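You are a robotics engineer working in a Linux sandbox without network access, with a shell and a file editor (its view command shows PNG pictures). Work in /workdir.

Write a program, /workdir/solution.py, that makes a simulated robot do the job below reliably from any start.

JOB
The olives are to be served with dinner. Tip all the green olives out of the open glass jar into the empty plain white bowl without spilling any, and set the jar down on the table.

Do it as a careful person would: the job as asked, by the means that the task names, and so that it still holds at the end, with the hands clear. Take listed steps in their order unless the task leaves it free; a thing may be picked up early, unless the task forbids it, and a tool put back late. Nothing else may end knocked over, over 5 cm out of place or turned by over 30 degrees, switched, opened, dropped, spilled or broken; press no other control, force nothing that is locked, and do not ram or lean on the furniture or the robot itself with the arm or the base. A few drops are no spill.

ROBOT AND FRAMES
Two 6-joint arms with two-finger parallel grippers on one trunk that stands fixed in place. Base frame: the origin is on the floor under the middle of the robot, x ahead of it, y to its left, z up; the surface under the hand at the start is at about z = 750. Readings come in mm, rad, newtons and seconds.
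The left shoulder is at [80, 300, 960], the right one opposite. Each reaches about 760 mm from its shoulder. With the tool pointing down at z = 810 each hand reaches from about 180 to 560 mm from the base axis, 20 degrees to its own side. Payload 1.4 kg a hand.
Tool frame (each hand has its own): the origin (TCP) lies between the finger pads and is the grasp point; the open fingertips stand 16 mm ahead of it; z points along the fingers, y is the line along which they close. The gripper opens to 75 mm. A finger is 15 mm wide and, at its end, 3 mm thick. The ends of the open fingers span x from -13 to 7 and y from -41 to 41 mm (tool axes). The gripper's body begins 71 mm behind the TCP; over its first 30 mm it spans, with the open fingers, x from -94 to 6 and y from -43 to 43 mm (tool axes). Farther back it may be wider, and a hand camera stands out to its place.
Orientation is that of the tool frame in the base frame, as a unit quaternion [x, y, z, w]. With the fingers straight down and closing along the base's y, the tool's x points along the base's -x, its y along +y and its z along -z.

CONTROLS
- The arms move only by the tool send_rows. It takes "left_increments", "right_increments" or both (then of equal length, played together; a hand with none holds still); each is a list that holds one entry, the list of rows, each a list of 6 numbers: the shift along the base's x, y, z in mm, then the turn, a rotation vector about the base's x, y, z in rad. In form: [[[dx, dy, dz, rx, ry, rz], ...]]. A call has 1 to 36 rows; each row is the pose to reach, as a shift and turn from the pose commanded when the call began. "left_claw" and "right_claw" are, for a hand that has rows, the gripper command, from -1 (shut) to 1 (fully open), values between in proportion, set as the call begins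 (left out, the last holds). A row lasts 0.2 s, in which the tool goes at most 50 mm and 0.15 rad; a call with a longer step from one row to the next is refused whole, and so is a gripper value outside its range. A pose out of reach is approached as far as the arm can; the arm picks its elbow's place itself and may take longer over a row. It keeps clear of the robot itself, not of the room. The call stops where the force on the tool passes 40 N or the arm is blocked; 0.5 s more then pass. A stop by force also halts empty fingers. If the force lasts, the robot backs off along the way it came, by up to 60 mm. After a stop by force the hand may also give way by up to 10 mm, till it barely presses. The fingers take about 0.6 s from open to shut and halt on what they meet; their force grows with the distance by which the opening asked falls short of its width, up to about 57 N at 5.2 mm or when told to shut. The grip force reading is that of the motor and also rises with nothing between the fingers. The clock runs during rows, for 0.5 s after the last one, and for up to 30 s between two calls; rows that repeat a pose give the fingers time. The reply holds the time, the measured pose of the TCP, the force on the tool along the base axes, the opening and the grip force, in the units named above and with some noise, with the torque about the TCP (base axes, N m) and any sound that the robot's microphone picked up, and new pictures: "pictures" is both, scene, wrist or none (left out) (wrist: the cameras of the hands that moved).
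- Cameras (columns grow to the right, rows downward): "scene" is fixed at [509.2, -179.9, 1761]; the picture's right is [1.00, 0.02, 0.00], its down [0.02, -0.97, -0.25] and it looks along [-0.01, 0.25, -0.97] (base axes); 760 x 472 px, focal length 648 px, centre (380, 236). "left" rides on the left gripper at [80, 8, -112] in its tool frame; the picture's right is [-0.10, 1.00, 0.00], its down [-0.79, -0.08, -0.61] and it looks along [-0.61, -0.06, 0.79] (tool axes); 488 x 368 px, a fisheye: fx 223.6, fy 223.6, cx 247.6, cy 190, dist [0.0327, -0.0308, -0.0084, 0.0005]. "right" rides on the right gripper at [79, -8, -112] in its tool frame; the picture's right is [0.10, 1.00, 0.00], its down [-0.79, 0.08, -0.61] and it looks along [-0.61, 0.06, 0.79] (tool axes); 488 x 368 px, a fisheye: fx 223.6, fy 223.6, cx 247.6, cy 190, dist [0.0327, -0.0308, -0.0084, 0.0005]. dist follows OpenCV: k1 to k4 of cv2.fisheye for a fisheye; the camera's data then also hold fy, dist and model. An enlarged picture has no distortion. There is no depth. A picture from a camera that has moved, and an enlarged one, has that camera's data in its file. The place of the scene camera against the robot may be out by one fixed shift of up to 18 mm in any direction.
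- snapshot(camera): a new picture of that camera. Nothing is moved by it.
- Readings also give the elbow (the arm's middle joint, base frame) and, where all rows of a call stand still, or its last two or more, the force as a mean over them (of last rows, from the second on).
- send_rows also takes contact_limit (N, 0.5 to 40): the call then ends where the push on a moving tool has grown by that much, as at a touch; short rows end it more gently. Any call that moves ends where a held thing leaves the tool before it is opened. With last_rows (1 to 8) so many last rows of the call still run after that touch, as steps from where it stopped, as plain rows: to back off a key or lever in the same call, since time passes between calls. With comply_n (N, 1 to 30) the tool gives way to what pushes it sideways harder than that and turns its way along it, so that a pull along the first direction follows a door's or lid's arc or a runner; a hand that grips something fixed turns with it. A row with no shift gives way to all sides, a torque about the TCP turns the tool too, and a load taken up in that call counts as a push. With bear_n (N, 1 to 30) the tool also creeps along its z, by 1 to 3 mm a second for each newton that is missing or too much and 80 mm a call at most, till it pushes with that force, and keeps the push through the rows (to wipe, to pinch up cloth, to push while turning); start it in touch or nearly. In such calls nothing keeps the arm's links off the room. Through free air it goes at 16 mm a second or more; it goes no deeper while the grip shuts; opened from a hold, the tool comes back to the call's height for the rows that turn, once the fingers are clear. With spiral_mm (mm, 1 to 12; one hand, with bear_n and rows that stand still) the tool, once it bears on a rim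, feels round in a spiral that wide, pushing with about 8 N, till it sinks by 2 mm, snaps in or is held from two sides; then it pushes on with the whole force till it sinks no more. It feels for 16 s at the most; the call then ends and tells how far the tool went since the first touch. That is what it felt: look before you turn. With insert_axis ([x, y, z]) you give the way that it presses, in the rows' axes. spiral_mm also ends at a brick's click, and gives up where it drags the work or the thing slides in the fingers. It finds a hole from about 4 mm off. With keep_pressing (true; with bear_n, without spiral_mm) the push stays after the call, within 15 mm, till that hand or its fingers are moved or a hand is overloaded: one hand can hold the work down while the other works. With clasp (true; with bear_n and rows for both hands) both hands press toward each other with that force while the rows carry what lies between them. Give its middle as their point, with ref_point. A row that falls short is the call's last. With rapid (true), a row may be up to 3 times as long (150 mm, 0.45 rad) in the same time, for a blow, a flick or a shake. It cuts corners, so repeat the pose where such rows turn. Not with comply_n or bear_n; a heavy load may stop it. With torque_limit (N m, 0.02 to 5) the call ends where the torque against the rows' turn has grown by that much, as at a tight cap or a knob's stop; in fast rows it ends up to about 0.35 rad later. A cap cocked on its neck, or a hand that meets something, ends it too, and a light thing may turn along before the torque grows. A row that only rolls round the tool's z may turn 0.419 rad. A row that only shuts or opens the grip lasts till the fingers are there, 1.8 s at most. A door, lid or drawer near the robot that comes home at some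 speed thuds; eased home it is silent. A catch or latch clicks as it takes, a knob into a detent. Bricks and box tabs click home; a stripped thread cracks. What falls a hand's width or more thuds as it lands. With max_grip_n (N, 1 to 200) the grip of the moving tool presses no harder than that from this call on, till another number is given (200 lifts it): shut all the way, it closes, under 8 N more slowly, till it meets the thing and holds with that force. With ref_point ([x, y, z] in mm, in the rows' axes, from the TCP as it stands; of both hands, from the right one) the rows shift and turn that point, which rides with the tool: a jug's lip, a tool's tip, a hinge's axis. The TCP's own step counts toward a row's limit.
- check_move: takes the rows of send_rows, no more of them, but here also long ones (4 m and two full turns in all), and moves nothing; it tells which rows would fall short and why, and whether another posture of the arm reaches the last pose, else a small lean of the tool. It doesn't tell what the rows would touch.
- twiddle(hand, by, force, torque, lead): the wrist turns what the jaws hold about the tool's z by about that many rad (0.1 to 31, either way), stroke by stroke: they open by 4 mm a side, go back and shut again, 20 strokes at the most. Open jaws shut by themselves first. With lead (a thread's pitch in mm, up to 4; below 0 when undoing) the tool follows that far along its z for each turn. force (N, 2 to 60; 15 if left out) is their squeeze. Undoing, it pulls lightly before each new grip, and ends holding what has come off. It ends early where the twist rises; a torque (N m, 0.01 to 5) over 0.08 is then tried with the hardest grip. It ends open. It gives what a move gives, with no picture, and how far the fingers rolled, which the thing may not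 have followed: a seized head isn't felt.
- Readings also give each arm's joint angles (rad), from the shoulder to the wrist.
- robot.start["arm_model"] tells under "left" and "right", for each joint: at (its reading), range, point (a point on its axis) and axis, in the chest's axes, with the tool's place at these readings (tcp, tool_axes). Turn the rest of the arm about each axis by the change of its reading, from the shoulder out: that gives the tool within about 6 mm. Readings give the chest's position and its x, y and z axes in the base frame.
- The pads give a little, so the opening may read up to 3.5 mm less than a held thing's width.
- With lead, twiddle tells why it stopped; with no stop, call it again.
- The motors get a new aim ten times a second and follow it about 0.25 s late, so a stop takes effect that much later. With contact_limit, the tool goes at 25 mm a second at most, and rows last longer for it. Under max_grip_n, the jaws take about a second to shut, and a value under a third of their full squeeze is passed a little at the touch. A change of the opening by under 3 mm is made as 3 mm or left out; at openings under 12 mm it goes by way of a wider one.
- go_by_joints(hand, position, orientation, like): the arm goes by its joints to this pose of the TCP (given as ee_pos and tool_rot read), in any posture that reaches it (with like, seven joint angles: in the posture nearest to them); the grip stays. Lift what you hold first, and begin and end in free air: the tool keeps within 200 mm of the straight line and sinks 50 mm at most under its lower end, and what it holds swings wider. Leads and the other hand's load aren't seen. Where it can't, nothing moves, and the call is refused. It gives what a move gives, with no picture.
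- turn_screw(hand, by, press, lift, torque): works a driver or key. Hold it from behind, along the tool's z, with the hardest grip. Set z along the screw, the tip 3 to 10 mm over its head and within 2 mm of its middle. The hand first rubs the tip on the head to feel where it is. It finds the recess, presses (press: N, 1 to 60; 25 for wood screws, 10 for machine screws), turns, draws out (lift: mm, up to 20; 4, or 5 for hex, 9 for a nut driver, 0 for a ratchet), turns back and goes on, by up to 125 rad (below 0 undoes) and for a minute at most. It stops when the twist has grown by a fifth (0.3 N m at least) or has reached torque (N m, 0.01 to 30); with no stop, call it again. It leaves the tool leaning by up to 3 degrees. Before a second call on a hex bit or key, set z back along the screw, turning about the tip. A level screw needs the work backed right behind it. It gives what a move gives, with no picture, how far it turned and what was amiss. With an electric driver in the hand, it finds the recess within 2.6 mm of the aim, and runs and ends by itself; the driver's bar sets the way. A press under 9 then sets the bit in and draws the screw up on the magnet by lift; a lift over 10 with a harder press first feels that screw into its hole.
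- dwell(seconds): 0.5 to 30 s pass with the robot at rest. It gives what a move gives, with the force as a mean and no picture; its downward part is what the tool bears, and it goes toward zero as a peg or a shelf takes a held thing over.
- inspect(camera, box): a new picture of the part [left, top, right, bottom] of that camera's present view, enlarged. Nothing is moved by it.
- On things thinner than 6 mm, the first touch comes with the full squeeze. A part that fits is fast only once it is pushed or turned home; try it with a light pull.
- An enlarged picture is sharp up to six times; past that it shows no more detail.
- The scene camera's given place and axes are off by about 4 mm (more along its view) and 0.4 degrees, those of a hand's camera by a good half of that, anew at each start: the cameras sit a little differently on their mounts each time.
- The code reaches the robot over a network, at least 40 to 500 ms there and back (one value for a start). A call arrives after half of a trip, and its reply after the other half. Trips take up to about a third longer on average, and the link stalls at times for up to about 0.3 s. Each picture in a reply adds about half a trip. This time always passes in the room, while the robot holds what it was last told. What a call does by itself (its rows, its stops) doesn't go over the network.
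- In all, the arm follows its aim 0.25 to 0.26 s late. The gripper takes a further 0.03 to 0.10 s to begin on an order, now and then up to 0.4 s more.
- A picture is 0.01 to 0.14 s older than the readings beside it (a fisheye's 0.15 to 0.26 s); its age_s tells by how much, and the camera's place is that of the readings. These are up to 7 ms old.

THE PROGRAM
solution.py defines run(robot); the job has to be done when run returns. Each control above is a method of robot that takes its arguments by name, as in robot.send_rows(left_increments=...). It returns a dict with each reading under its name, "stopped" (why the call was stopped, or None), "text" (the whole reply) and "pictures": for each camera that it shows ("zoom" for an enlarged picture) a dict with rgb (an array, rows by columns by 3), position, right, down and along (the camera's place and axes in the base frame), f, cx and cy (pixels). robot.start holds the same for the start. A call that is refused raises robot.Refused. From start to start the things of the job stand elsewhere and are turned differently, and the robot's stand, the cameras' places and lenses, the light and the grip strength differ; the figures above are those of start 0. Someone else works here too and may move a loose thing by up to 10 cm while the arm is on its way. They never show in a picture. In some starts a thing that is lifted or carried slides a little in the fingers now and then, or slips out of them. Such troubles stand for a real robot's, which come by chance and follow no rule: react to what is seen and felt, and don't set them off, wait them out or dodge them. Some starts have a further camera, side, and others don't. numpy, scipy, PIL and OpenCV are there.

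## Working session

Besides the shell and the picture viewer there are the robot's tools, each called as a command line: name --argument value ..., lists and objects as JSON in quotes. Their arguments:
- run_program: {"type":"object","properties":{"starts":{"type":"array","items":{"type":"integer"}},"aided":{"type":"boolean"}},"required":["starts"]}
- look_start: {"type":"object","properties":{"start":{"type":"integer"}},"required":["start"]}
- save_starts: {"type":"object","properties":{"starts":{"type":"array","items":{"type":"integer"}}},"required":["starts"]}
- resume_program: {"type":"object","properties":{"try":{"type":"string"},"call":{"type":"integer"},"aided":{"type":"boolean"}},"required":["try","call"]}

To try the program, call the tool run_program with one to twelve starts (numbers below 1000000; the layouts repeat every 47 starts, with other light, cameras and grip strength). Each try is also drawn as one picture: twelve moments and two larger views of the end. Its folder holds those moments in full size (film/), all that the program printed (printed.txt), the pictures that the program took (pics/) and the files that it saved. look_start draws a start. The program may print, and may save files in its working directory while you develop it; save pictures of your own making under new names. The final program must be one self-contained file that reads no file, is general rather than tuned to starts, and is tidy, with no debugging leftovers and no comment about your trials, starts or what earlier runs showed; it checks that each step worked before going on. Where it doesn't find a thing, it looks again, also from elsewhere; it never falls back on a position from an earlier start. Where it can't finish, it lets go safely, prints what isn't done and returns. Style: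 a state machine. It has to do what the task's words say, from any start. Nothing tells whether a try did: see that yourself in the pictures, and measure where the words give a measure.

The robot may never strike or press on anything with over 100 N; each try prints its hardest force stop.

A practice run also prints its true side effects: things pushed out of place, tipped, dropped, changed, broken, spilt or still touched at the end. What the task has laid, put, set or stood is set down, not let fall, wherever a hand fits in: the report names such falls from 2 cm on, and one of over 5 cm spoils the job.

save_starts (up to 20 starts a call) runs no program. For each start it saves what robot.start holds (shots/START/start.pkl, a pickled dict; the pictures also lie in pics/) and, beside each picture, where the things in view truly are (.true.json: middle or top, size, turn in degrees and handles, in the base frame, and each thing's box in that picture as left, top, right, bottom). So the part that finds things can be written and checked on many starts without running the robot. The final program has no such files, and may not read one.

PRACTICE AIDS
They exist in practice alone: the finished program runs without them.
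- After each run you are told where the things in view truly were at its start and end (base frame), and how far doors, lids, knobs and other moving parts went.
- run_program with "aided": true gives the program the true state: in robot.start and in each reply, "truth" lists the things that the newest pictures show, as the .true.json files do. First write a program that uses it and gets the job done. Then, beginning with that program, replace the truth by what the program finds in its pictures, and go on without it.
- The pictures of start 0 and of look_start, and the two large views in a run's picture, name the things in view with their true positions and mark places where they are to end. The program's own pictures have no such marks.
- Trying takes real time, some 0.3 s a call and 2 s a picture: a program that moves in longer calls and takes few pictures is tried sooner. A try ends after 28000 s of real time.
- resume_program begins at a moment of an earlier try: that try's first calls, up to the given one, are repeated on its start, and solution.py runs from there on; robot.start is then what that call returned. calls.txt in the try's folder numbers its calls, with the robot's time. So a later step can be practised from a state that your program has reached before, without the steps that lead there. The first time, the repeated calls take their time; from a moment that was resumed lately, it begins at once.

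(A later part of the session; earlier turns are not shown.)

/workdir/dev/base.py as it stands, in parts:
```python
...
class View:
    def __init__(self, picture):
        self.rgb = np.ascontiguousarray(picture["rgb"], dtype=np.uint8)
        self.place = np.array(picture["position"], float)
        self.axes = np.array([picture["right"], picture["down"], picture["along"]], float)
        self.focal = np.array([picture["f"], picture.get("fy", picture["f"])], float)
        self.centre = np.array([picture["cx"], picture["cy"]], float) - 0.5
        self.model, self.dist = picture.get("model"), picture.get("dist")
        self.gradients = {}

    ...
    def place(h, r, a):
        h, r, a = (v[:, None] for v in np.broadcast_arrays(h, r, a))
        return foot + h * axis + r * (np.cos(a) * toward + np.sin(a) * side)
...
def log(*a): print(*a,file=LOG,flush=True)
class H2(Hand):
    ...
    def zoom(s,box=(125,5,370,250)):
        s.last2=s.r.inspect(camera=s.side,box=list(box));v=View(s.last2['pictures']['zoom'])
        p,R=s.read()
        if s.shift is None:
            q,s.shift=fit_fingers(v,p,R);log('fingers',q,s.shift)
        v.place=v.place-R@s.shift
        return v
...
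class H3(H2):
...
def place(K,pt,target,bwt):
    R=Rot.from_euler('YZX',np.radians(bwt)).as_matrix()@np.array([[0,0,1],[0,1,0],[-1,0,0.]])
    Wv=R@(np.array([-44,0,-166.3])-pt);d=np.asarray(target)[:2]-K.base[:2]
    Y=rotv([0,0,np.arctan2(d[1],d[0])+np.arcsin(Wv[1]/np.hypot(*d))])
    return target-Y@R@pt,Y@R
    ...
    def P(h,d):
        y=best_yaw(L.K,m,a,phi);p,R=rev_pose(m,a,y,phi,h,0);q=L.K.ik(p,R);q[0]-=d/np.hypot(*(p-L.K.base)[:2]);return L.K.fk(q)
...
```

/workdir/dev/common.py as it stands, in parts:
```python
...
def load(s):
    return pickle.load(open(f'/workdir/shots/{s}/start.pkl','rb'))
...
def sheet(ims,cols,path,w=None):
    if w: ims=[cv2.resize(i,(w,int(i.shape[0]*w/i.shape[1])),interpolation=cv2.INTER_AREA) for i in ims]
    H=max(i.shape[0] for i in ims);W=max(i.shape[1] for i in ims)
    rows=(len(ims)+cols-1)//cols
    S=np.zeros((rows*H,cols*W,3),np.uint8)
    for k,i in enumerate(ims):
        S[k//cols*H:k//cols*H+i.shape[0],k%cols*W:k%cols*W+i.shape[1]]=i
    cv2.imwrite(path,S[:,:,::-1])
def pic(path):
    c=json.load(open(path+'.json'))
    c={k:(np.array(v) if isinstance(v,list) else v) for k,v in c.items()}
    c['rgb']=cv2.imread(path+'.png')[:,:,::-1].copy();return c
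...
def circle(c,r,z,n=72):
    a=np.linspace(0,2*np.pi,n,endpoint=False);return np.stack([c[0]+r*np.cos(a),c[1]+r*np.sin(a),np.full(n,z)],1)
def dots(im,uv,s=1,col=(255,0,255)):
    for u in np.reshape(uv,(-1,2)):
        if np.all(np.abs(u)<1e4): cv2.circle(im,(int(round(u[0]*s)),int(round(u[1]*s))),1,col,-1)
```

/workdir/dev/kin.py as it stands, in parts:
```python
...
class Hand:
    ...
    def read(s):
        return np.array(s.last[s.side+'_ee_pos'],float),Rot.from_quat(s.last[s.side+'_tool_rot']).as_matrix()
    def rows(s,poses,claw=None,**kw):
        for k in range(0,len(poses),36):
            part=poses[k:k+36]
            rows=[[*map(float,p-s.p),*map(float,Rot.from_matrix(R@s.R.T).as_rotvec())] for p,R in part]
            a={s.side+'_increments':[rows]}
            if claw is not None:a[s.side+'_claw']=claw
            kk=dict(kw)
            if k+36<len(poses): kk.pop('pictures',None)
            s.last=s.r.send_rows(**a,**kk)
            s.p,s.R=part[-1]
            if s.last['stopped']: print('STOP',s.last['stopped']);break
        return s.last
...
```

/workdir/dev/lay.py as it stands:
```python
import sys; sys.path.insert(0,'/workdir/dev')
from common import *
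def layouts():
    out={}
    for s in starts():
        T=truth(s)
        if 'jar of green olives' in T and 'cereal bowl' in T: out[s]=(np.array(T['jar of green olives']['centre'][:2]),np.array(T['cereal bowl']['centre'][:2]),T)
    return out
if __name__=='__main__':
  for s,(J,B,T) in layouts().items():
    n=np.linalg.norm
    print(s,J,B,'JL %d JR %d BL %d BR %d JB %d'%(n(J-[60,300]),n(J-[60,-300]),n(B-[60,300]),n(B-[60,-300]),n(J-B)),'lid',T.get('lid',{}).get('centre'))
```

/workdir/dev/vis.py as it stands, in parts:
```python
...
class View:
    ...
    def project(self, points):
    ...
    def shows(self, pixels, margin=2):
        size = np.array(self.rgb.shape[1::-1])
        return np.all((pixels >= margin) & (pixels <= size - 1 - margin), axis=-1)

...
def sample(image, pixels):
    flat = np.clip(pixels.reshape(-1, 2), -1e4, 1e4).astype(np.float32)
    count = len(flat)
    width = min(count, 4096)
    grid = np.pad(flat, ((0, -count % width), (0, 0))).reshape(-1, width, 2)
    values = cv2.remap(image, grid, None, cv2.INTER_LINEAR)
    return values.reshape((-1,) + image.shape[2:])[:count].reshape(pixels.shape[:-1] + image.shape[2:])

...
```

View /workdir/view/a.png

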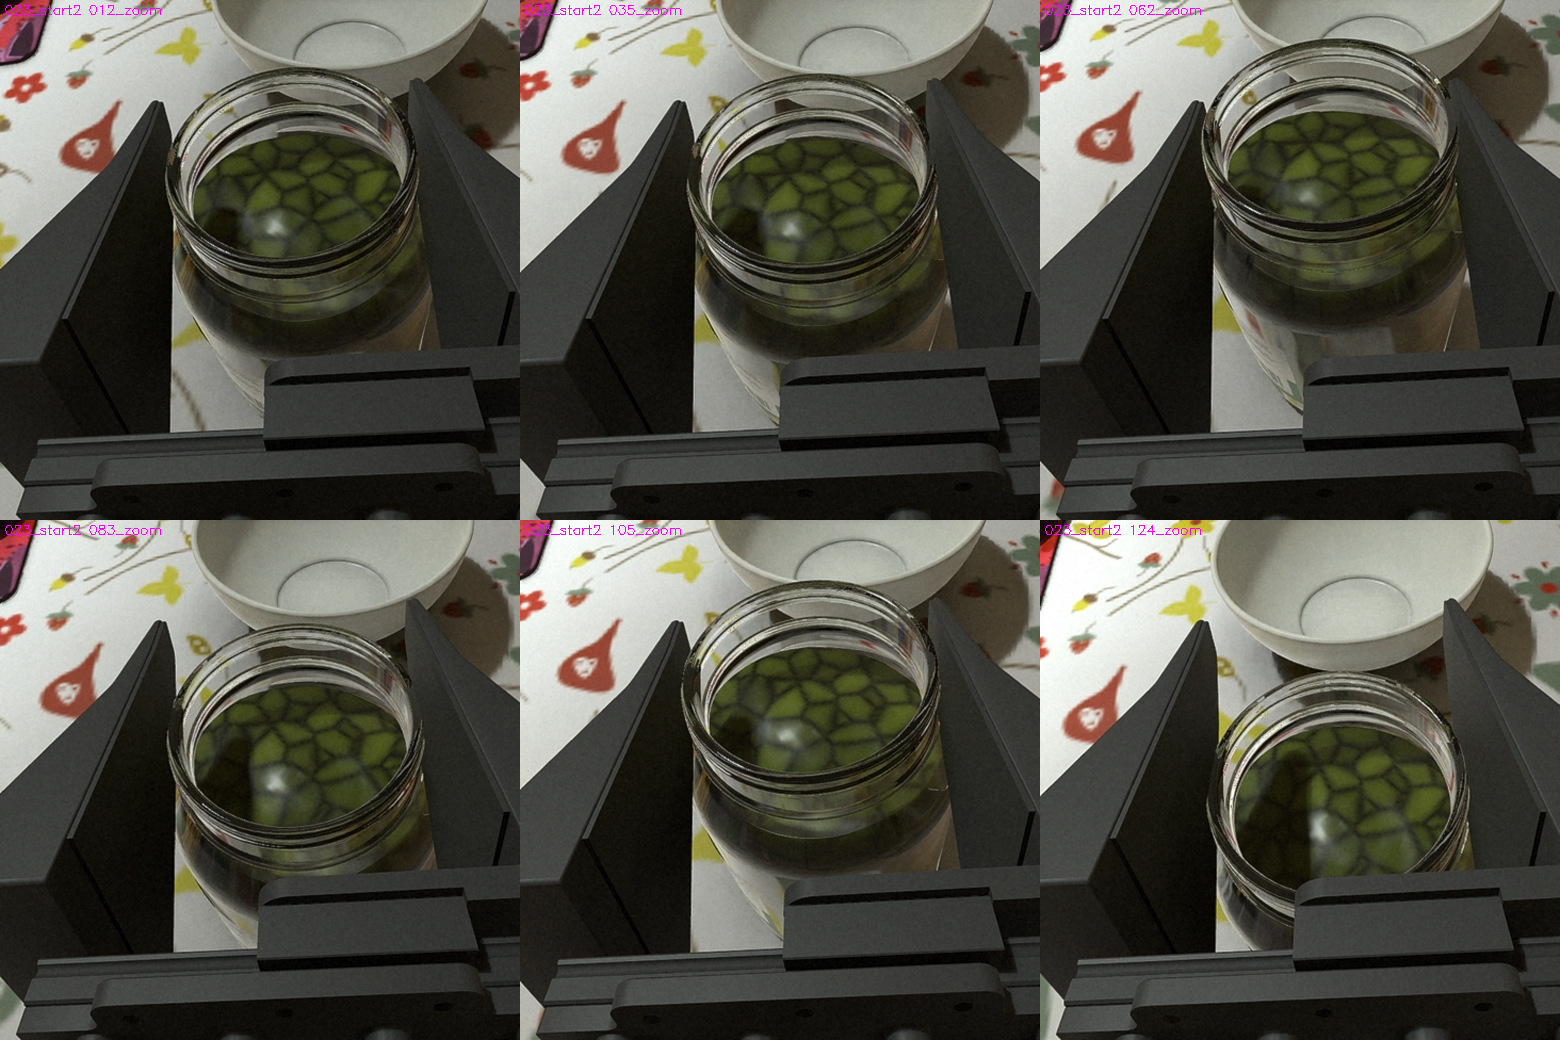

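```bash
cd /workdir && cat > dev/q1.py <<'E'
import sys; sys.path.insert(0,'/workdir/dev')
from lay import *
exec(open('/workdir/dev/kin.py').read());exec(open('/workdir/dev/vis.py').read())
Ly=layouts();ims=[];ims2=[]
for s in range(0,60):
    J,B,T=Ly[s];P=load(s)['pictures'];v=View(P['scene'])
    c=v.project([*J,816]);r=np.linalg.norm(v.project(np.array([*J,816])+110*v.axes[0])-c)
    M=np.array([[r/65,0,c[0]-r],[0,r/65,c[1]-r]]);ims.append(cv2.warpAffine(v.rgb,M,(130,130),flags=cv2.WARP_INVERSE_MAP|cv2.INTER_CUBIC))
    c=v.project([*B,790]);r=np.linalg.norm(v.project(np.array([*B,790])+110*v.axes[0])-c)
    M=np.array([[r/65,0,c[0]-r],[0,r/65,c[1]-r]]);ims.append(cv2.warpAffine(v.rgb,M,(130,130),flags=cv2.WARP_INVERSE_MAP|cv2.INTER_CUBIC))
    if s in (2,3,4,6):
        v=View(P.get('side',P['scene']));X,Y=np.meshgrid(np.arange(1100,200,-2.),np.arange(600,-600,-2.),indexing='ij')
        im=sample(v.rgb,v.project(np.stack([X,Y,750+0*X],-1))).copy()
        for x in (300,350,400,450):cv2.line(im,(0,(1100-x)//2),(60,(1100-x)//2),(255,0,255))
        cv2.putText(im,str(T['lid']['centre']),(5,20),0,.6,(255,0,255));ims2.append(im)
sheet(ims,12,'/workdir/view/a.png');sheet(ims2,2,'/workdir/view/b.png')
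E
python3 dev/q1.py
```

```text
(no output)
```

View /workdir/view/a.png

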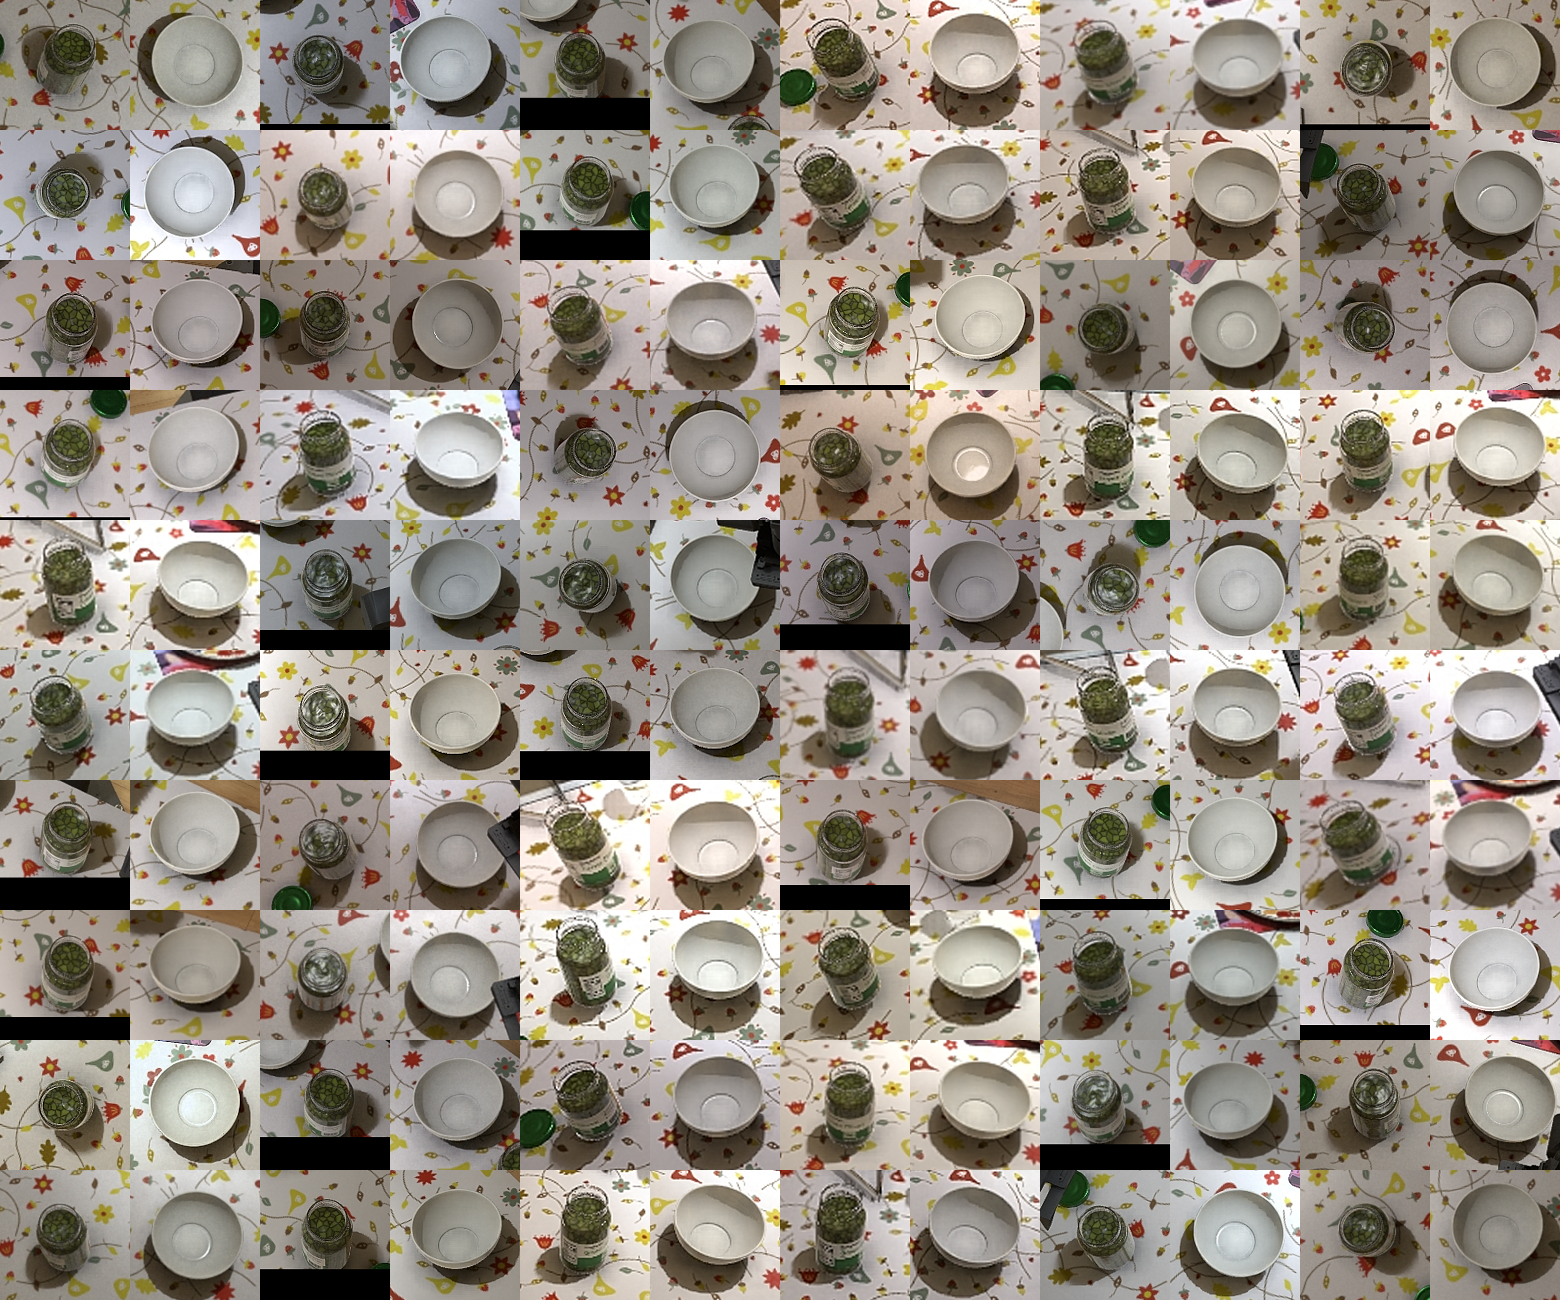

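View /workdir/view/b.png

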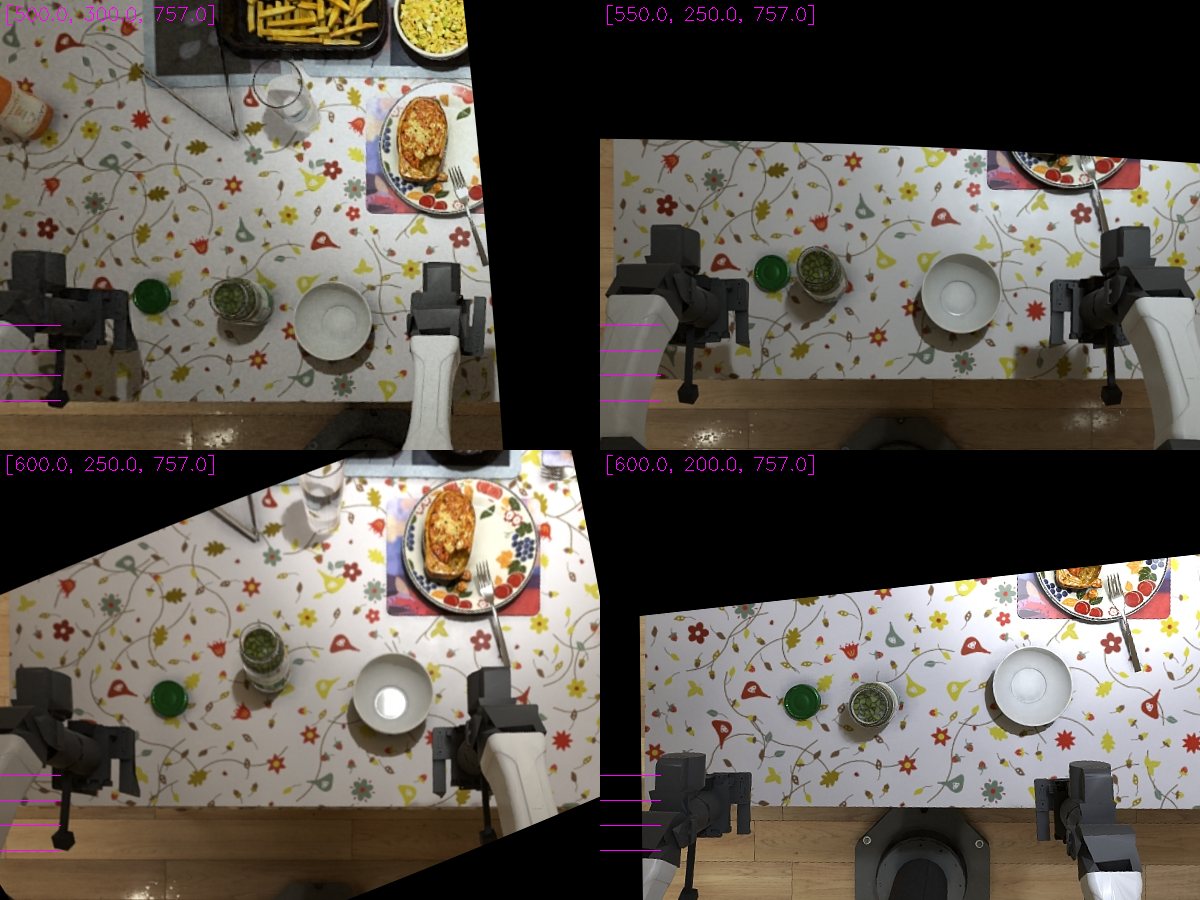

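```bash
cd /workdir && cat > dev/q2.py <<'E'
import sys; sys.path.insert(0,'/workdir/dev')
from lay import *
exec(open('/workdir/dev/kin.py').read());exec(open('/workdir/dev/vis.py').read())
np.set_printoptions(suppress=True,precision=2,linewidth=170)
Ly=layouts();out={'jar':[],'lid':[],'bowl':[]}
X,Y=np.meshgrid(np.arange(420,800,10.),np.arange(-300,300,10.));G=np.stack([X,Y,750+0*X],-1).reshape(-1,3)
for s in range(0,60):
  J,B,T=Ly[s];P=load(s)['pictures']
  for cam in ('scene','side'):
    if cam not in P: continue
    v=View(P[cam]);px=v.project(G);L=np.log(cv2.GaussianBlur(v.rgb.astype(np.float32),(0,0),1.0)+8)
    c=sample(L,px[v.shows(px)]);w=np.median(c-c[:,1:2],0);L=L-w
    for k,(xy,r,z) in dict(jar=(J,22,850),lid=(T['lid']['centre'],18,764),bowl=(B,50,818)).items():
        px=v.project(np.vstack([circle(xy,r*f,z,20) for f in(.3,.6,1)]))
        if not v.shows(px).all():continue
        c=sample(L,px);ref=np.percentile(sample(L,v.project(circle(xy,130,750,60)))[:,1],70)
        out[k].append(np.percentile(np.stack([c[:,1]-c[:,0],c[:,1]-c[:,2],c[:,1]-ref],1),[20,50,80],axis=0).T.ravel())
for k in out:print(k,len(out[k]));print(np.percentile(out[k],[0,5,25,50,75,95,100],axis=0))
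E
python3 dev/q2.py
```

```text
jar 110
[[-0.02  0.02  0.03  0.03  0.08  0.17 -1.23 -0.95 -0.88]
 [ 0.01  0.03  0.04  0.05  0.13  0.24 -1.03 -0.92 -0.85]
 [ 0.03  0.06  0.07  0.19  0.3   0.43 -0.97 -0.87 -0.77]
 [ 0.04  0.07  0.08  0.29  0.42  0.52 -0.92 -0.82 -0.72]
 [ 0.06  0.07  0.08  0.35  0.51  0.6  -0.86 -0.75 -0.6 ]
 [ 0.07  0.08  0.09  0.45  0.6   0.67 -0.74 -0.54 -0.26]
 [ 0.08  0.09  0.1   0.59  0.66  0.72 -0.6  -0.42 -0.13]]
lid 98
[[ 0.03  0.27  0.65 -0.01  0.23  0.64 -1.32 -1.28 -1.22]
 [ 0.35  0.65  0.66  0.4   0.67  0.74 -1.26 -1.21 -1.15]
 [ 0.66  0.67  0.69  0.71  0.76  0.79 -1.08 -1.04 -0.96]
 [ 0.69  0.71  0.73  0.74  0.78  0.82 -0.99 -0.95 -0.89]
 [ 0.71  0.73  0.76  0.77  0.81  0.84 -0.95 -0.91 -0.82]
 [ 0.76  0.79  0.83  0.81  0.85  0.89 -0.83 -0.79 -0.56]
 [ 0.79  0.82  0.86  0.87  0.91  0.93 -0.55 -0.46 -0.19]]
bowl 110
[[ 0.    0.01  0.02 -0.07 -0.04 -0.02 -0.28 -0.2  -0.11]
 [ 0.01  0.02  0.02 -0.02 -0.02 -0.01 -0.25 -0.17 -0.08]
 [ 0.02  0.02  0.03 -0.01 -0.01  0.   -0.18 -0.11 -0.04]
 [ 0.02  0.03  0.03 -0.01 -0.    0.01 -0.14 -0.07 -0.01]
 [ 0.03  0.03  0.04 -0.    0.    0.01 -0.11 -0.04  0.02]
 [ 0.03  0.04  0.04  0.    0.01  0.02 -0.06 -0.    0.08]
 [ 0.05  0.06  0.07  0.01  0.01  0.03  0.02  0.08  0.25]]
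```

```bash
mkdir -p /workdir/src && cd /workdir && cat > src/10_head.py <<'E'
"""Tips the olives from their jar into the white bowl and sets the jar down.

The jar is wider than the gripper, so it is held by its neck. It only runs empty when nearly upside down, which the
wrist allows if it takes the jar sideways with the camera on top. That grip has a short reach, so a jar that stands
far off is first fetched nearer with the camera below. Lengths are in mm, angles in rad, forces in N.
"""
from collections import Counter, namedtuple

import cv2
import numpy as np
from scipy.optimize import minimize
from scipy.spatial.transform import Rotation

UP = np.array([0.0, 0.0, 1.0])
DEGREE = np.pi / 180
TABLE = 750.0
JAR_HEIGHT, JAR_RADIUS, MOUTH_RADIUS = 133.0, 42.0, 30.3
BOWL_HEIGHT, BOWL_RADIUS = 68.0, 74.5
LID_HEIGHT, LID_RADIUS = 14.0, 36.0


# ---------------------------------------------------------------- geometry

def unit(v):
    v = np.asarray(v, float)
    return v / (np.linalg.norm(v, axis=-1, keepdims=True) + 1e-12)


def turn(vector):
    return Rotation.from_rotvec(vector).as_matrix()


def turn_about(axis, angle):
    """Rotation about x, y or z (axis 0, 1 or 2)."""
    i, j = (axis + 1) % 3, (axis + 2) % 3
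    R = np.eye(3)
    R[i, i] = R[j, j] = np.cos(angle)
    R[j, i] = np.sin(angle)
    R[i, j] = -R[j, i]
    return R


def turn_between(a, b):
    a, b = unit(a), unit(b)
    cross = np.cross(a, b)
    return turn(unit(cross) * np.arctan2(np.linalg.norm(cross), a @ b))


def angle_between(a, b):
    return np.arccos(np.clip(unit(a) @ unit(b), -1, 1))


def at_height(place, z):
    return np.array([place[0], place[1], z], float)


def apart(a, b):
    """Distance as seen from above."""
    return np.linalg.norm(np.asarray(a)[..., :2] - np.asarray(b)[..., :2], axis=-1)


def spokes(count, axis=UP):
    """Unit vectors spread evenly round an axis."""
    angles = np.arange(count) * 2 * np.pi / count
    first = unit(np.cross(np.eye(3)[np.argmin(np.abs(axis))], axis))
    return np.outer(np.cos(angles), first) + np.outer(np.sin(angles), np.cross(axis, first))


def disc(radius, count):
    """Points spread evenly over a level disc."""
    k = np.arange(count) + 0.5
    return radius * np.sqrt(k / count)[:, None] * np.column_stack([np.cos(2.4 * k), np.sin(2.4 * k), 0 * k])


def lattice(*axes):
    return np.stack(np.meshgrid(*axes, indexing="ij"), -1).reshape(-1, len(axes)).astype(float)


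def ramp(value, zero, one):
    return np.clip((value - zero) / (one - zero), 0, 1)


def climb(score, size, step=1.0):
    """The local maximum of score nearest to zero, and its value."""
    simplex = np.vstack([np.zeros(size), step * np.eye(size)])
    best = minimize(lambda x: -score(x), simplex[0], method="Nelder-Mead",
                    options={"initial_simplex": simplex, "xatol": 0.05, "fatol": 1e-4, "maxfev": 80 * size})
    return best.x, -best.fun


E
cat > src/20_view.py <<'E'
# ---------------------------------------------------------------- pictures

Sighting = namedtuple("Sighting", "quality place axis", defaults=[UP])


def sample(image, pixels):
    flat = np.clip(pixels.reshape(-1, 2), -1e4, 1e4).astype(np.float32)
    count = len(flat)
    width = min(count, 4096)
    grid = np.pad(flat, ((0, -count % width), (0, 0))).reshape(-1, width, 2)
    values = cv2.remap(image, grid, None, cv2.INTER_LINEAR)
    return values.reshape((-1,) + image.shape[2:])[:count].reshape(pixels.shape[:-1] + image.shape[2:])


def edge_strength(gx, gy, nx, ny, knee=0.04):
    """From 0 to 1: how clearly the colours change along the normal (nx, ny) and not across it."""
    across = np.sqrt(np.mean((gx * nx + gy * ny) ** 2, axis=-1))
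    along = np.sqrt(np.mean((gy * nx - gx * ny) ** 2, axis=-1))
    return np.maximum(across - 1.5 * along, 0) / (across + knee)


class View:
    """A picture with its camera."""

    def __init__(self, picture):
        self.rgb = np.asarray(picture["rgb"]).astype(np.float32)
        self.place = np.array(picture["position"], float)
        self.axes = np.array([picture["right"], picture["down"], picture["along"]], float)
        self.focal = np.array([picture["f"], picture.get("fy", picture["f"])], float)
        self.centre = np.array([picture["cx"], picture["cy"]], float) - 0.5
        self.model, self.dist = picture.get("model"), picture.get("dist")
        self.gradients = {}

    def project(self, points):
        local = (np.asarray(points, float) - self.place) @ self.axes.T
        across, depth, k = local[..., :2], local[..., 2:], self.dist
        off = np.linalg.norm(across, axis=-1, keepdims=True) + 1e-9
        if self.model == "fisheye":
            angle = np.arctan2(off, depth)
            a2 = np.minimum(angle, 1.35) ** 2
            scale = angle * (1 + a2 * (k[0] + a2 * (k[1] + a2 * (k[2] + a2 * k[3])))) / off
        else:
            scale = 1 / np.maximum(depth, 1.0)
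            if self.model == "radial":
                r2 = np.minimum((off * scale) ** 2, 1.5)
                scale = scale * (1 + r2 * (k[0] + r2 * k[1]))
        return self.centre + self.focal * across * scale

    def shows(self, pixels):
        inside = np.all((pixels >= 2) & (pixels <= np.array(self.rgb.shape[1::-1]) - 3), axis=-1)
        if self.model == "fisheye":
            inside &= np.linalg.norm(pixels - self.centre, axis=-1) < 1.05 * self.focal[0]
        return inside

    def logarithm(self, blur, floor):
        return np.log(cv2.GaussianBlur(self.rgb, (0, 0), blur) + floor)

    def gradient(self, blur):
        if blur not in self.gradients:
            image = self.logarithm(blur, 25)
            self.gradients[blur] = [cv2.Sobel(image, cv2.CV_32F, *order) * blur / 8 for order in ((1, 0), (0, 1))]
        return self.gradients[blur]

    def edges(self, points, tangents, blur, knee=0.04):
        """How clearly an edge runs through each point along its tangent."""
        pixels = self.project(points)
        way = unit(self.project(points + 0.1 * tangents) - pixels)
        gx, gy = (sample(g, pixels) for g in self.gradient(blur))
        return edge_strength(gx, gy, -way[..., 1:], way[..., :1], knee) * self.shows(pixels)

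    def colours(self):
        """Maps of olive green, lid green and plain white, with the tablecloth taken as white."""
        image = self.logarithm(1.0, 8)
        pixels = self.project(lattice(np.arange(420, 780, 8), np.arange(-300, 300, 8), [TABLE]))
        cloth = sample(image, pixels)[self.shows(pixels)]
        if len(cloth) < 100:
            cloth = image.reshape(-1, 3)
        cloth = cloth[cloth[:, 1] >= np.percentile(cloth[:, 1], 85) - 0.7]
        image = image - np.median(cloth - cloth[:, 1:2], axis=0) - np.median(cloth[:, 1])
        light = image[..., 1]
        over_red, over_blue = light - image[..., 0], light - image[..., 2]
        return {"olive": ramp(over_red, -0.01, 0.03) * ramp(over_red, 0.35, 0.2) * ramp(over_blue, 0.02, 0.15)
                * ramp(light, -0.15, -0.45),
                "green": ramp(over_red, 0.3, 0.5) * ramp(over_blue, 0.3, 0.5),
                "plain": ramp(np.hypot(over_red - 0.02, over_blue), 0.16, 0.07) * ramp(light, -1.2, -0.8)}


E
cat > src/30_find.py <<'E'
# ---------------------------------------------------------------- finding things on the table

TABLE_PLACES = lattice(np.arange(320, 900, 8), np.arange(-420, 421, 8), [TABLE])


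def share(view, image, points):
    """Mean of a map over each set of points; those outside the picture count as a little."""
    pixels = view.project(points)
    return np.where(view.shows(pixels), sample(image, pixels), 0.25).mean(axis=-1)


def best_place(score, places):
    """Tries the places, then more finely round the best of them."""
    best = places[np.argsort(-score(places[:, None]))[:12]]
    places = (best[:, None] + lattice(np.arange(-6, 7, 2), np.arange(-6, 7, 2), [0])).reshape(-1, 3)
    values = score(places[:, None])
    return Sighting(values.max(), places[np.argmax(values)])


def find_jar(view, colours, places=TABLE_PLACES):
    def score(feet):
        return (share(view, colours["olive"], feet + disc(34, 40) + 95 * UP)
                - share(view, colours["olive"], feet + 58 * spokes(20) + 105 * UP))
    return best_place(score, places)


def find_lid(view, colours, places=TABLE_PLACES):
    def score(feet):
        return (share(view, colours["green"], feet + disc(LID_RADIUS, 30) + LID_HEIGHT * UP)
                - share(view, colours["green"], feet + 52 * spokes(12) + LID_HEIGHT * UP))
    return best_place(score, places)


def find_bowl(view, colours, places=TABLE_PLACES):
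    plain = cv2.erode(colours["plain"], np.ones((5, 5)))
    outward = spokes(48)

    def plainness(feet):
        return share(view, plain, feet + disc(64, 60) + BOWL_HEIGHT * UP)

    def score(feet):
        rim = view.edges(feet + BOWL_RADIUS * outward + BOWL_HEIGHT * UP, np.cross(UP, outward), 1.5, knee=0.01)
        return plainness(feet) ** 2 * ramp(rim.mean(axis=-1), 0.0, 0.75)
    return best_place(score, places[np.argsort(-plainness(places[:, None]))[:800]])


E
cat > dev/q3.py <<'E'
import sys,time; sys.path.insert(0,'/workdir/dev')
from lay import *
for f in ('10_head','20_view','30_find'):exec(open(f'/workdir/src/{f}.py').read())
np.set_printoptions(suppress=True,precision=2,linewidth=170)
from multiprocessing import Pool
Ly=layouts()
def one(s):
  J,B,T=Ly[s];P=load(s)['pictures'];out=[]
  for cam in P:
    v=View(P[cam]);t=time.time();C=v.colours()
    for k,f,xy in (('jar',find_jar,J),('bowl',find_bowl,B),('lid',find_lid,T['lid']['centre'])):
        r=f(v,C);far=f(v,C,TABLE_PLACES[apart(TABLE_PLACES,xy)>(60 if cam in('scene','side') else 120)])
        out.append((s,cam,k,r.quality,apart(r.place,xy),far.quality,*(r.place[:2]-xy[:2]),time.time()-t))
  return out
if __name__=='__main__':
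  cv2.setNumThreads(1)
  R=sum(Pool().map(one,list(Ly)),[])
  for cam in('scene','side','left','right'):
    for k in('jar','bowl','lid'):
        a=np.array([r[3:] for r in R if r[1]==cam and r[2]==k])
        print(cam,k,len(a),'q',np.percentile(a[:,0],[0,5,25,50,100]),'err',np.percentile(a[:,1],[50,90,100]),'false',np.percentile(a[:,2],[50,90,100]),'t %.1f'%a[:,5].mean())
        if cam in('scene','side'):print('    ',[(r[0],round(r[3],2),int(r[4])) for r in R if r[1]==cam and r[2]==k and r[4]>28])
E
nproc; python3 dev/q3.py
```

```text
2
scene jar 60 q [0.34 0.51 0.71 0.78 0.89] err [ 9.11 17.35 37.01] false [0.22 0.35 0.57] t 0.1
     [(9, np.float32(0.75), 31), (44, np.float32(0.89), 37)]
scene bowl 60 q [0.72 0.78 0.84 0.93 1.  ] err [ 7.94 13.72 21.02] false [0.27 0.34 0.38] t 0.3
     []
scene lid 60 q [0.08 0.08 0.7  0.85 0.92] err [  8.25  18.97 716.87] false [0.07 0.08 0.19] t 0.4
     [(2, np.float32(0.08), 716), (25, np.float32(0.08), 323), (36, np.float32(0.09), 148), (49, np.float32(0.08), 123), (52, np.float32(0.08), 106)]
side jar 50 q [0.45 0.57 0.73 0.79 0.88] err [ 7.71 12.4  15.26] false [0.18 0.2  0.21] t 0.1
     []
side bowl 50 q [0.65 0.77 0.89 0.92 1.  ] err [ 5.96 10.06 13.6 ] false [0.25 0.34 0.38] t 0.3
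     []
side lid 50 q [0.08 0.46 0.77 0.81 0.87] err [  6.32  12.81 198.66] false [0.08 0.08 0.09] t 0.4
     [(45, np.float32(0.08), 198)]
left jar 60 q [0.11 0.12 0.13 0.2  0.74] err [128.31 313.9  387.78] false [0.14 0.28 0.44] t 0.2
left bowl 60 q [0.22 0.28 0.41 0.51 0.76] err [ 28.66 291.34 483.37] false [0.35 0.48 0.58] t 0.4
left lid 60 q [0.26 0.32 0.75 0.85 0.97] err [11.66 25.16 34.  ] false [0.08 0.09 0.12] t 0.5
right jar 60 q [0.41 0.49 0.57 0.61 0.79] err [ 98.57 353.74 434.22] false [0.54 0.63 0.75] t 0.2
right bowl 60 q [0.17 0.2  0.24 0.3  0.69] err [153.97 309.16 416.74] false [0.26 0.32 0.42] t 0.4
right lid 60 q [0.07 0.07 0.21 0.31 0.54] err [ 61.81 132.04 240.68] false [0.07 0.22 0.27] t 0.5
```

```bash
cd /workdir && cat > dev/q4.py <<'E'
from q3 import *
ims=[]
for s,cam in((0,'right'),(3,'right'),(3,'left'),(9,'scene'),(31,'scene'),(43,'scene')):
    J,B,T=Ly[s];v=View(load(s)['pictures'][cam]);C=v.colours();r=find_jar(v,C)
    im=v.rgb.astype(np.uint8).copy();dots(im,v.project(r.place+34*spokes(20)+95*UP));print(s,cam,r)
    ims+=[im,(np.dstack([C['olive'],C['green'],C['plain']])*255).astype(np.uint8)]
sheet(ims,4,'/workdir/view/a.png',400)
E
cd dev; python3 q4.py
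```

```text
0 right Sighting(quality=np.float32(0.6468568), place=array([720., 168., 750.]), axis=array([0., 0., 1.]))
3 right Sighting(quality=np.float32(0.6311888), place=array([886., 114., 750.]), axis=array([0., 0., 1.]))
3 left Sighting(quality=np.float32(0.21924469), place=array([444., 208., 750.]), axis=array([0., 0., 1.]))
9 scene Sighting(quality=np.float32(0.751107), place=array([664., 144., 750.]), axis=array([0., 0., 1.]))
31 scene Sighting(quality=np.float32(0.511738), place=array([718., 178., 750.]), axis=array([0., 0., 1.]))
43 scene Sighting(quality=np.float32(0.33961695), place=array([530., -46., 750.]), axis=array([0., 0., 1.]))
```

View /workdir/view/a.png

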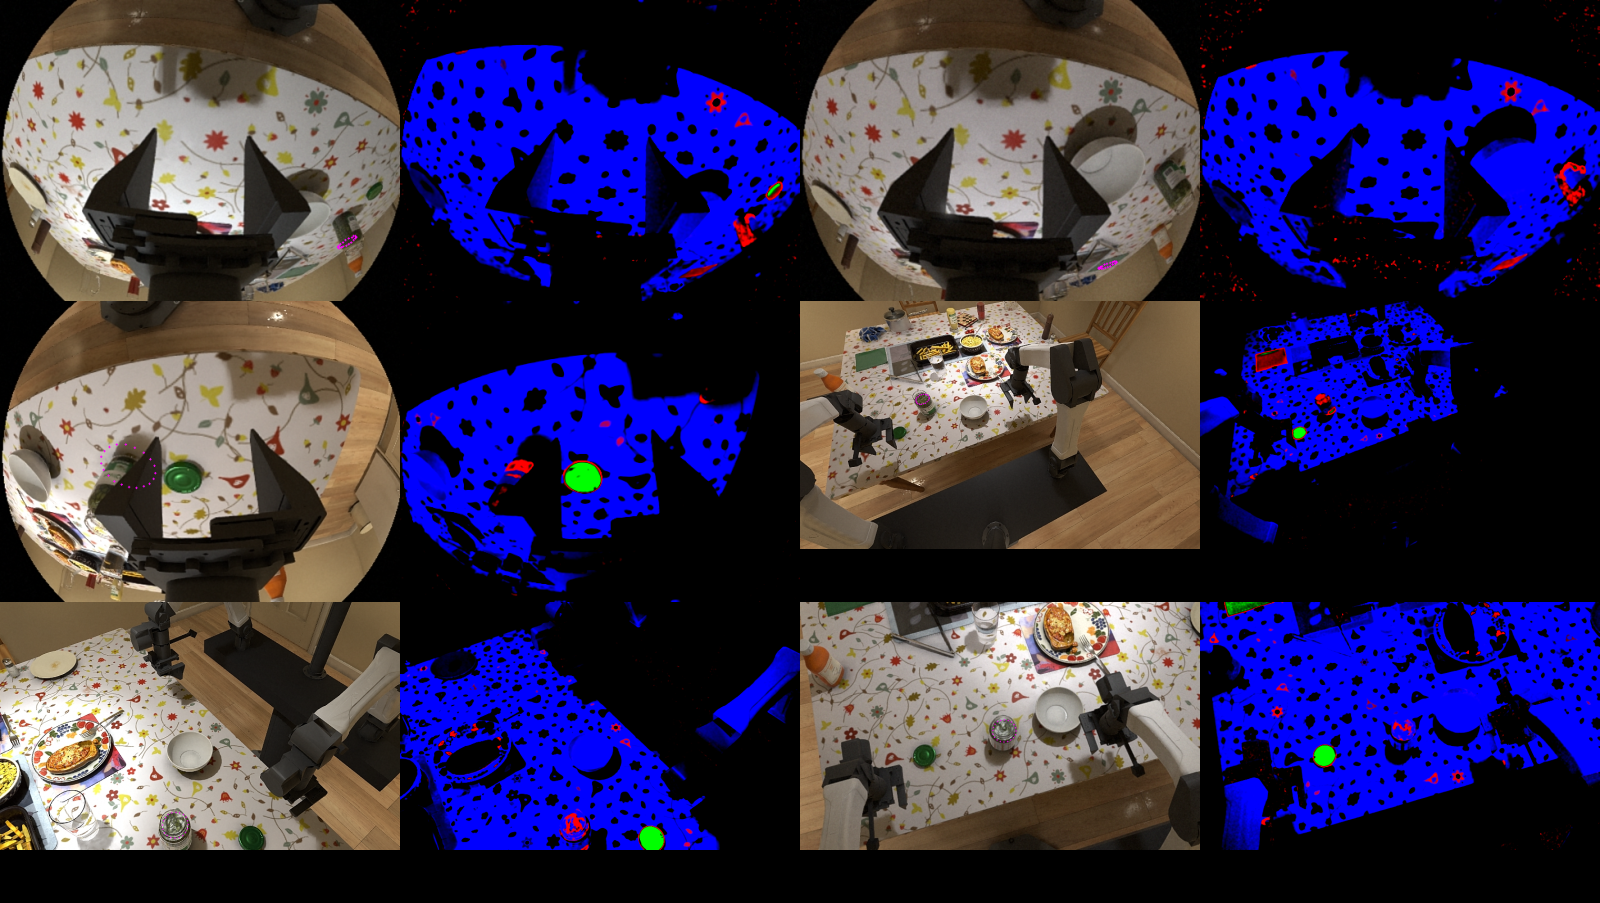

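```bash
cd /workdir && python3 - <<'E'
import re
s=open('src/20_view.py').read()
s=s.replace('''ramp(over_red, -0.01, 0.03) * ramp(over_red, 0.35, 0.2) * ramp(over_blue, 0.02, 0.15)
                * ramp(light, -0.15, -0.45),''','''ramp(over_red, -0.02, 0.02) * ramp(over_red, 0.2, 0.12)
                * ramp(over_blue - over_red, -0.02, 0.1) * ramp(light, -0.05, -0.35),''')
open('src/20_view.py','w').write(s)
E
python3 dev/q3.py | head -12
```

```text
scene jar 60 q [0.35 0.53 0.79 0.85 0.94] err [ 9.46 18.14 33.02] false [0.21 0.33 0.63] t 0.1
     [(9, np.float32(0.87), 30), (44, np.float32(0.94), 33)]
scene bowl 60 q [0.72 0.78 0.84 0.93 1.  ] err [ 7.94 13.72 21.02] false [0.27 0.34 0.38] t 0.3
     []
scene lid 60 q [0.08 0.08 0.7  0.85 0.92] err [  8.25  18.97 716.87] false [0.07 0.08 0.19] t 0.4
     [(2, np.float32(0.08), 716), (25, np.float32(0.08), 323), (36, np.float32(0.09), 148), (49, np.float32(0.08), 123), (52, np.float32(0.08), 106)]
side jar 50 q [0.5  0.64 0.81 0.86 0.95] err [ 8.37 13.09 15.52] false [0.19 0.22 0.3 ] t 0.1
     []
side bowl 50 q [0.65 0.77 0.89 0.92 1.  ] err [ 5.96 10.06 13.6 ] false [0.25 0.34 0.38] t 0.3
     []
side lid 50 q [0.08 0.46 0.77 0.81 0.87] err [  6.32  12.81 198.66] false [0.08 0.08 0.09] t 0.4
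     [(45, np.float32(0.08), 198)]
```

```bash
cd /workdir && python3 - <<'E'
s=open('src/30_find.py').read()
s=s.replace('''    def score(feet):
        return (share(view, colours["olive"], feet + disc(34, 40) + 95 * UP)
                - share(view, colours["olive"], feet + 58 * spokes(20) + 105 * UP))
''','''    angles = np.linspace(-1.7, 1.7, 15)[:, None]

    def score(feet):
        away = unit((feet - view.place) * [1, 1, 0])
        behind = np.cos(angles) * away + np.sin(angles) * np.cross(UP, away)
        return (share(view, colours["olive"], feet + disc(36, 40) + 98 * UP)
                - share(view, colours["olive"], feet + 48 * behind + 105 * UP))
''')
open('src/30_find.py','w').write(s)
E
python3 dev/q3.py | head -8
cat > src/40_fit.py <<'E'
# ---------------------------------------------------------------- close looks with a hand's camera

def rim_darkness(view, grey, mouths, axis):
    """From -1 to 1: how clearly the rim shows as a dark band, for each of the mouths."""
    outward = spokes(64, axis)
    points = mouths[..., None, :] + MOUTH_RADIUS * outward - 1.2 * axis
    pixels = view.project(points)
    way = unit(np.roll(pixels, 1, axis=-2) - np.roll(pixels, -1, axis=-2))
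    millimetre = view.focal[0] / np.linalg.norm(points - view.place, axis=-1, keepdims=True)
    aside = 2.4 * millimetre * way[..., ::-1] * [1, -1]
    band = sample(grey, pixels)
    steps = [np.tanh((sample(grey, pixels + sign * aside) - band) / 0.2) for sign in (1, -1)]
    return np.mean((0.25 * (steps[0] + steps[1]) + 0.5 * np.minimum(*steps)) * view.shows(pixels), axis=-1)


def fit_mouth(view, mouth, axis, reach, depth):
    """Finds the jar's rim from above, within reach across the line of sight and depth along it."""
    look = unit(mouth - view.place)
    side = unit(np.cross(axis, look))
    frame = np.array([3 * look, side, np.cross(look, side)])
    millimetre = view.focal[0] / np.linalg.norm(mouth - view.place)
    grey = view.logarithm(max(0.6 * millimetre, 0.8), 10)[..., 1].copy()
    across = np.arange(-reach, reach + 0.1, 1.0)
    mouths = mouth + lattice(np.arange(-depth, depth + 0.1, 4.0) / 3, across, across) @ frame
    found = []
    for start in mouths[np.argsort(-rim_darkness(view, grey, mouths, axis))[:6]]:
        def pose(x):
            return start + x[:3] @ frame, unit(axis + 0.03 * (x[3] * side + x[4] * np.cross(side, axis)))
        x, quality = climb(lambda x: rim_darkness(view, grey, *pose(x)) - 0.002 * x[3:] @ x[3:], 5, 0.6)
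        found.append(Sighting(quality, *pose(x)))
    return max(found, key=lambda sighting: sighting.quality)


E
cat > dev/q5.py <<'E'
import sys,time; sys.path.insert(0,'/workdir/dev')
from common import *
for f in ('10_head','20_view','30_find','40_fit'):exec(open(f'/workdir/src/{f}.py').read())
np.set_printoptions(suppress=True,precision=1,linewidth=170)
ims=[]
F=sorted(glob.glob('/workdir/runs/020_start2/pics/*zoom.png'))[:4]+sorted(glob.glob('/workdir/runs/023_start2/pics/*zoom.png'))
for f in F:
    v=View(pic(f[:-4]));t=time.time()
    c=find_jar(v,v.colours(),TABLE_PLACES[apart(TABLE_PLACES,[480,90])<70])
    r=fit_mouth(v,c.place+133*UP,UP,16,24);print(f[-12:],'%.2f'%c.quality,c.place,'%.2f'%r.quality,r.place,np.degrees(r.axis[:2]),'%.1f'%(time.time()-t))
    im=v.rgb.astype(np.uint8).copy();dots(im,v.project(r.place+MOUTH_RADIUS*spokes(40,r.axis)-1.2*r.axis));ims.append(im)
sheet(ims[:9],3,'/workdir/view/a.png')
E
python3 dev/q5.py; grep -o "(\[.*\], 0, \[750.0, 883.0\])" runs/023_start2/log.txt | head
```

```text
scene jar 60 q [0.31 0.54 0.77 0.83 0.95] err [ 7.94 15.84 35.36] false [0.24 0.4  0.71] t 0.1
     [(9, np.float32(0.87), 30), (44, np.float32(0.95), 35)]
scene bowl 60 q [0.72 0.78 0.84 0.93 1.  ] err [ 7.94 13.72 21.02] false [0.27 0.34 0.38] t 0.3
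     []
scene lid 60 q [0.08 0.08 0.7  0.85 0.92] err [  8.25  18.97 716.87] false [0.07 0.08 0.19] t 0.4
     [(2, np.float32(0.08), 716), (25, np.float32(0.08), 323), (36, np.float32(0.09), 148), (49, np.float32(0.08), 123), (52, np.float32(0.08), 106)]
side jar 50 q [0.5  0.63 0.79 0.84 0.92] err [ 6.56 11.43 16.4 ] false [0.19 0.26 0.36] t 0.1
     []
008_zoom.png 0.70 [486.  92. 750.] 0.66 [480.6 101.7 887.9] [-1.5 -1.5] 0.5
012_zoom.png 0.71 [484.  96. 750.] 0.64 [481.4 101.5 890.3] [0.3 0.5] 0.4
017_zoom.png 0.64 [488.  94. 750.] 0.69 [481.5 101.2 889.3] [ 0.1 -0.6] 0.4
022_zoom.png 0.59 [480.  90. 750.] 0.55 [480.8  99.7 886.8] [-3.   0.5] 0.5
012_zoom.png 0.62 [484.  92. 750.] 0.59 [482.9  98.9 887.2] [-0.8  1.7] 0.5
035_zoom.png 0.61 [478.  94. 750.] 0.51 [475.7  99.9 887.4] [-2.5  2.2] 0.5
062_zoom.png 0.62 [474.  90. 750.] 0.58 [472.3  97.7 886.7] [-2.7  0.7] 0.5
083_zoom.png 0.59 [470.  84. 750.] 0.45 [476.3  98.8 888.5] [-0.   2.1] 0.5
105_zoom.png 0.63 [472.  98. 750.] 0.53 [472.8 100.3 887.9] [-0.6  1.1] 0.6
124_zoom.png 0.56 [466.  78. 750.] 0.37 [468.9 101.2 889.3] [3.5 2.6] 0.5
([471.0, 100.0, 816.0], 0, [750.0, 883.0])
([471.0, 100.0, 816.0], 0, [750.0, 883.0])
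([471.0, 100.0, 816.0], 0, [750.0, 883.0])
([471.0, 100.0, 816.0], 0, [750.0, 883.0])
([471.0, 100.0, 816.0], 0, [750.0, 883.0])
```

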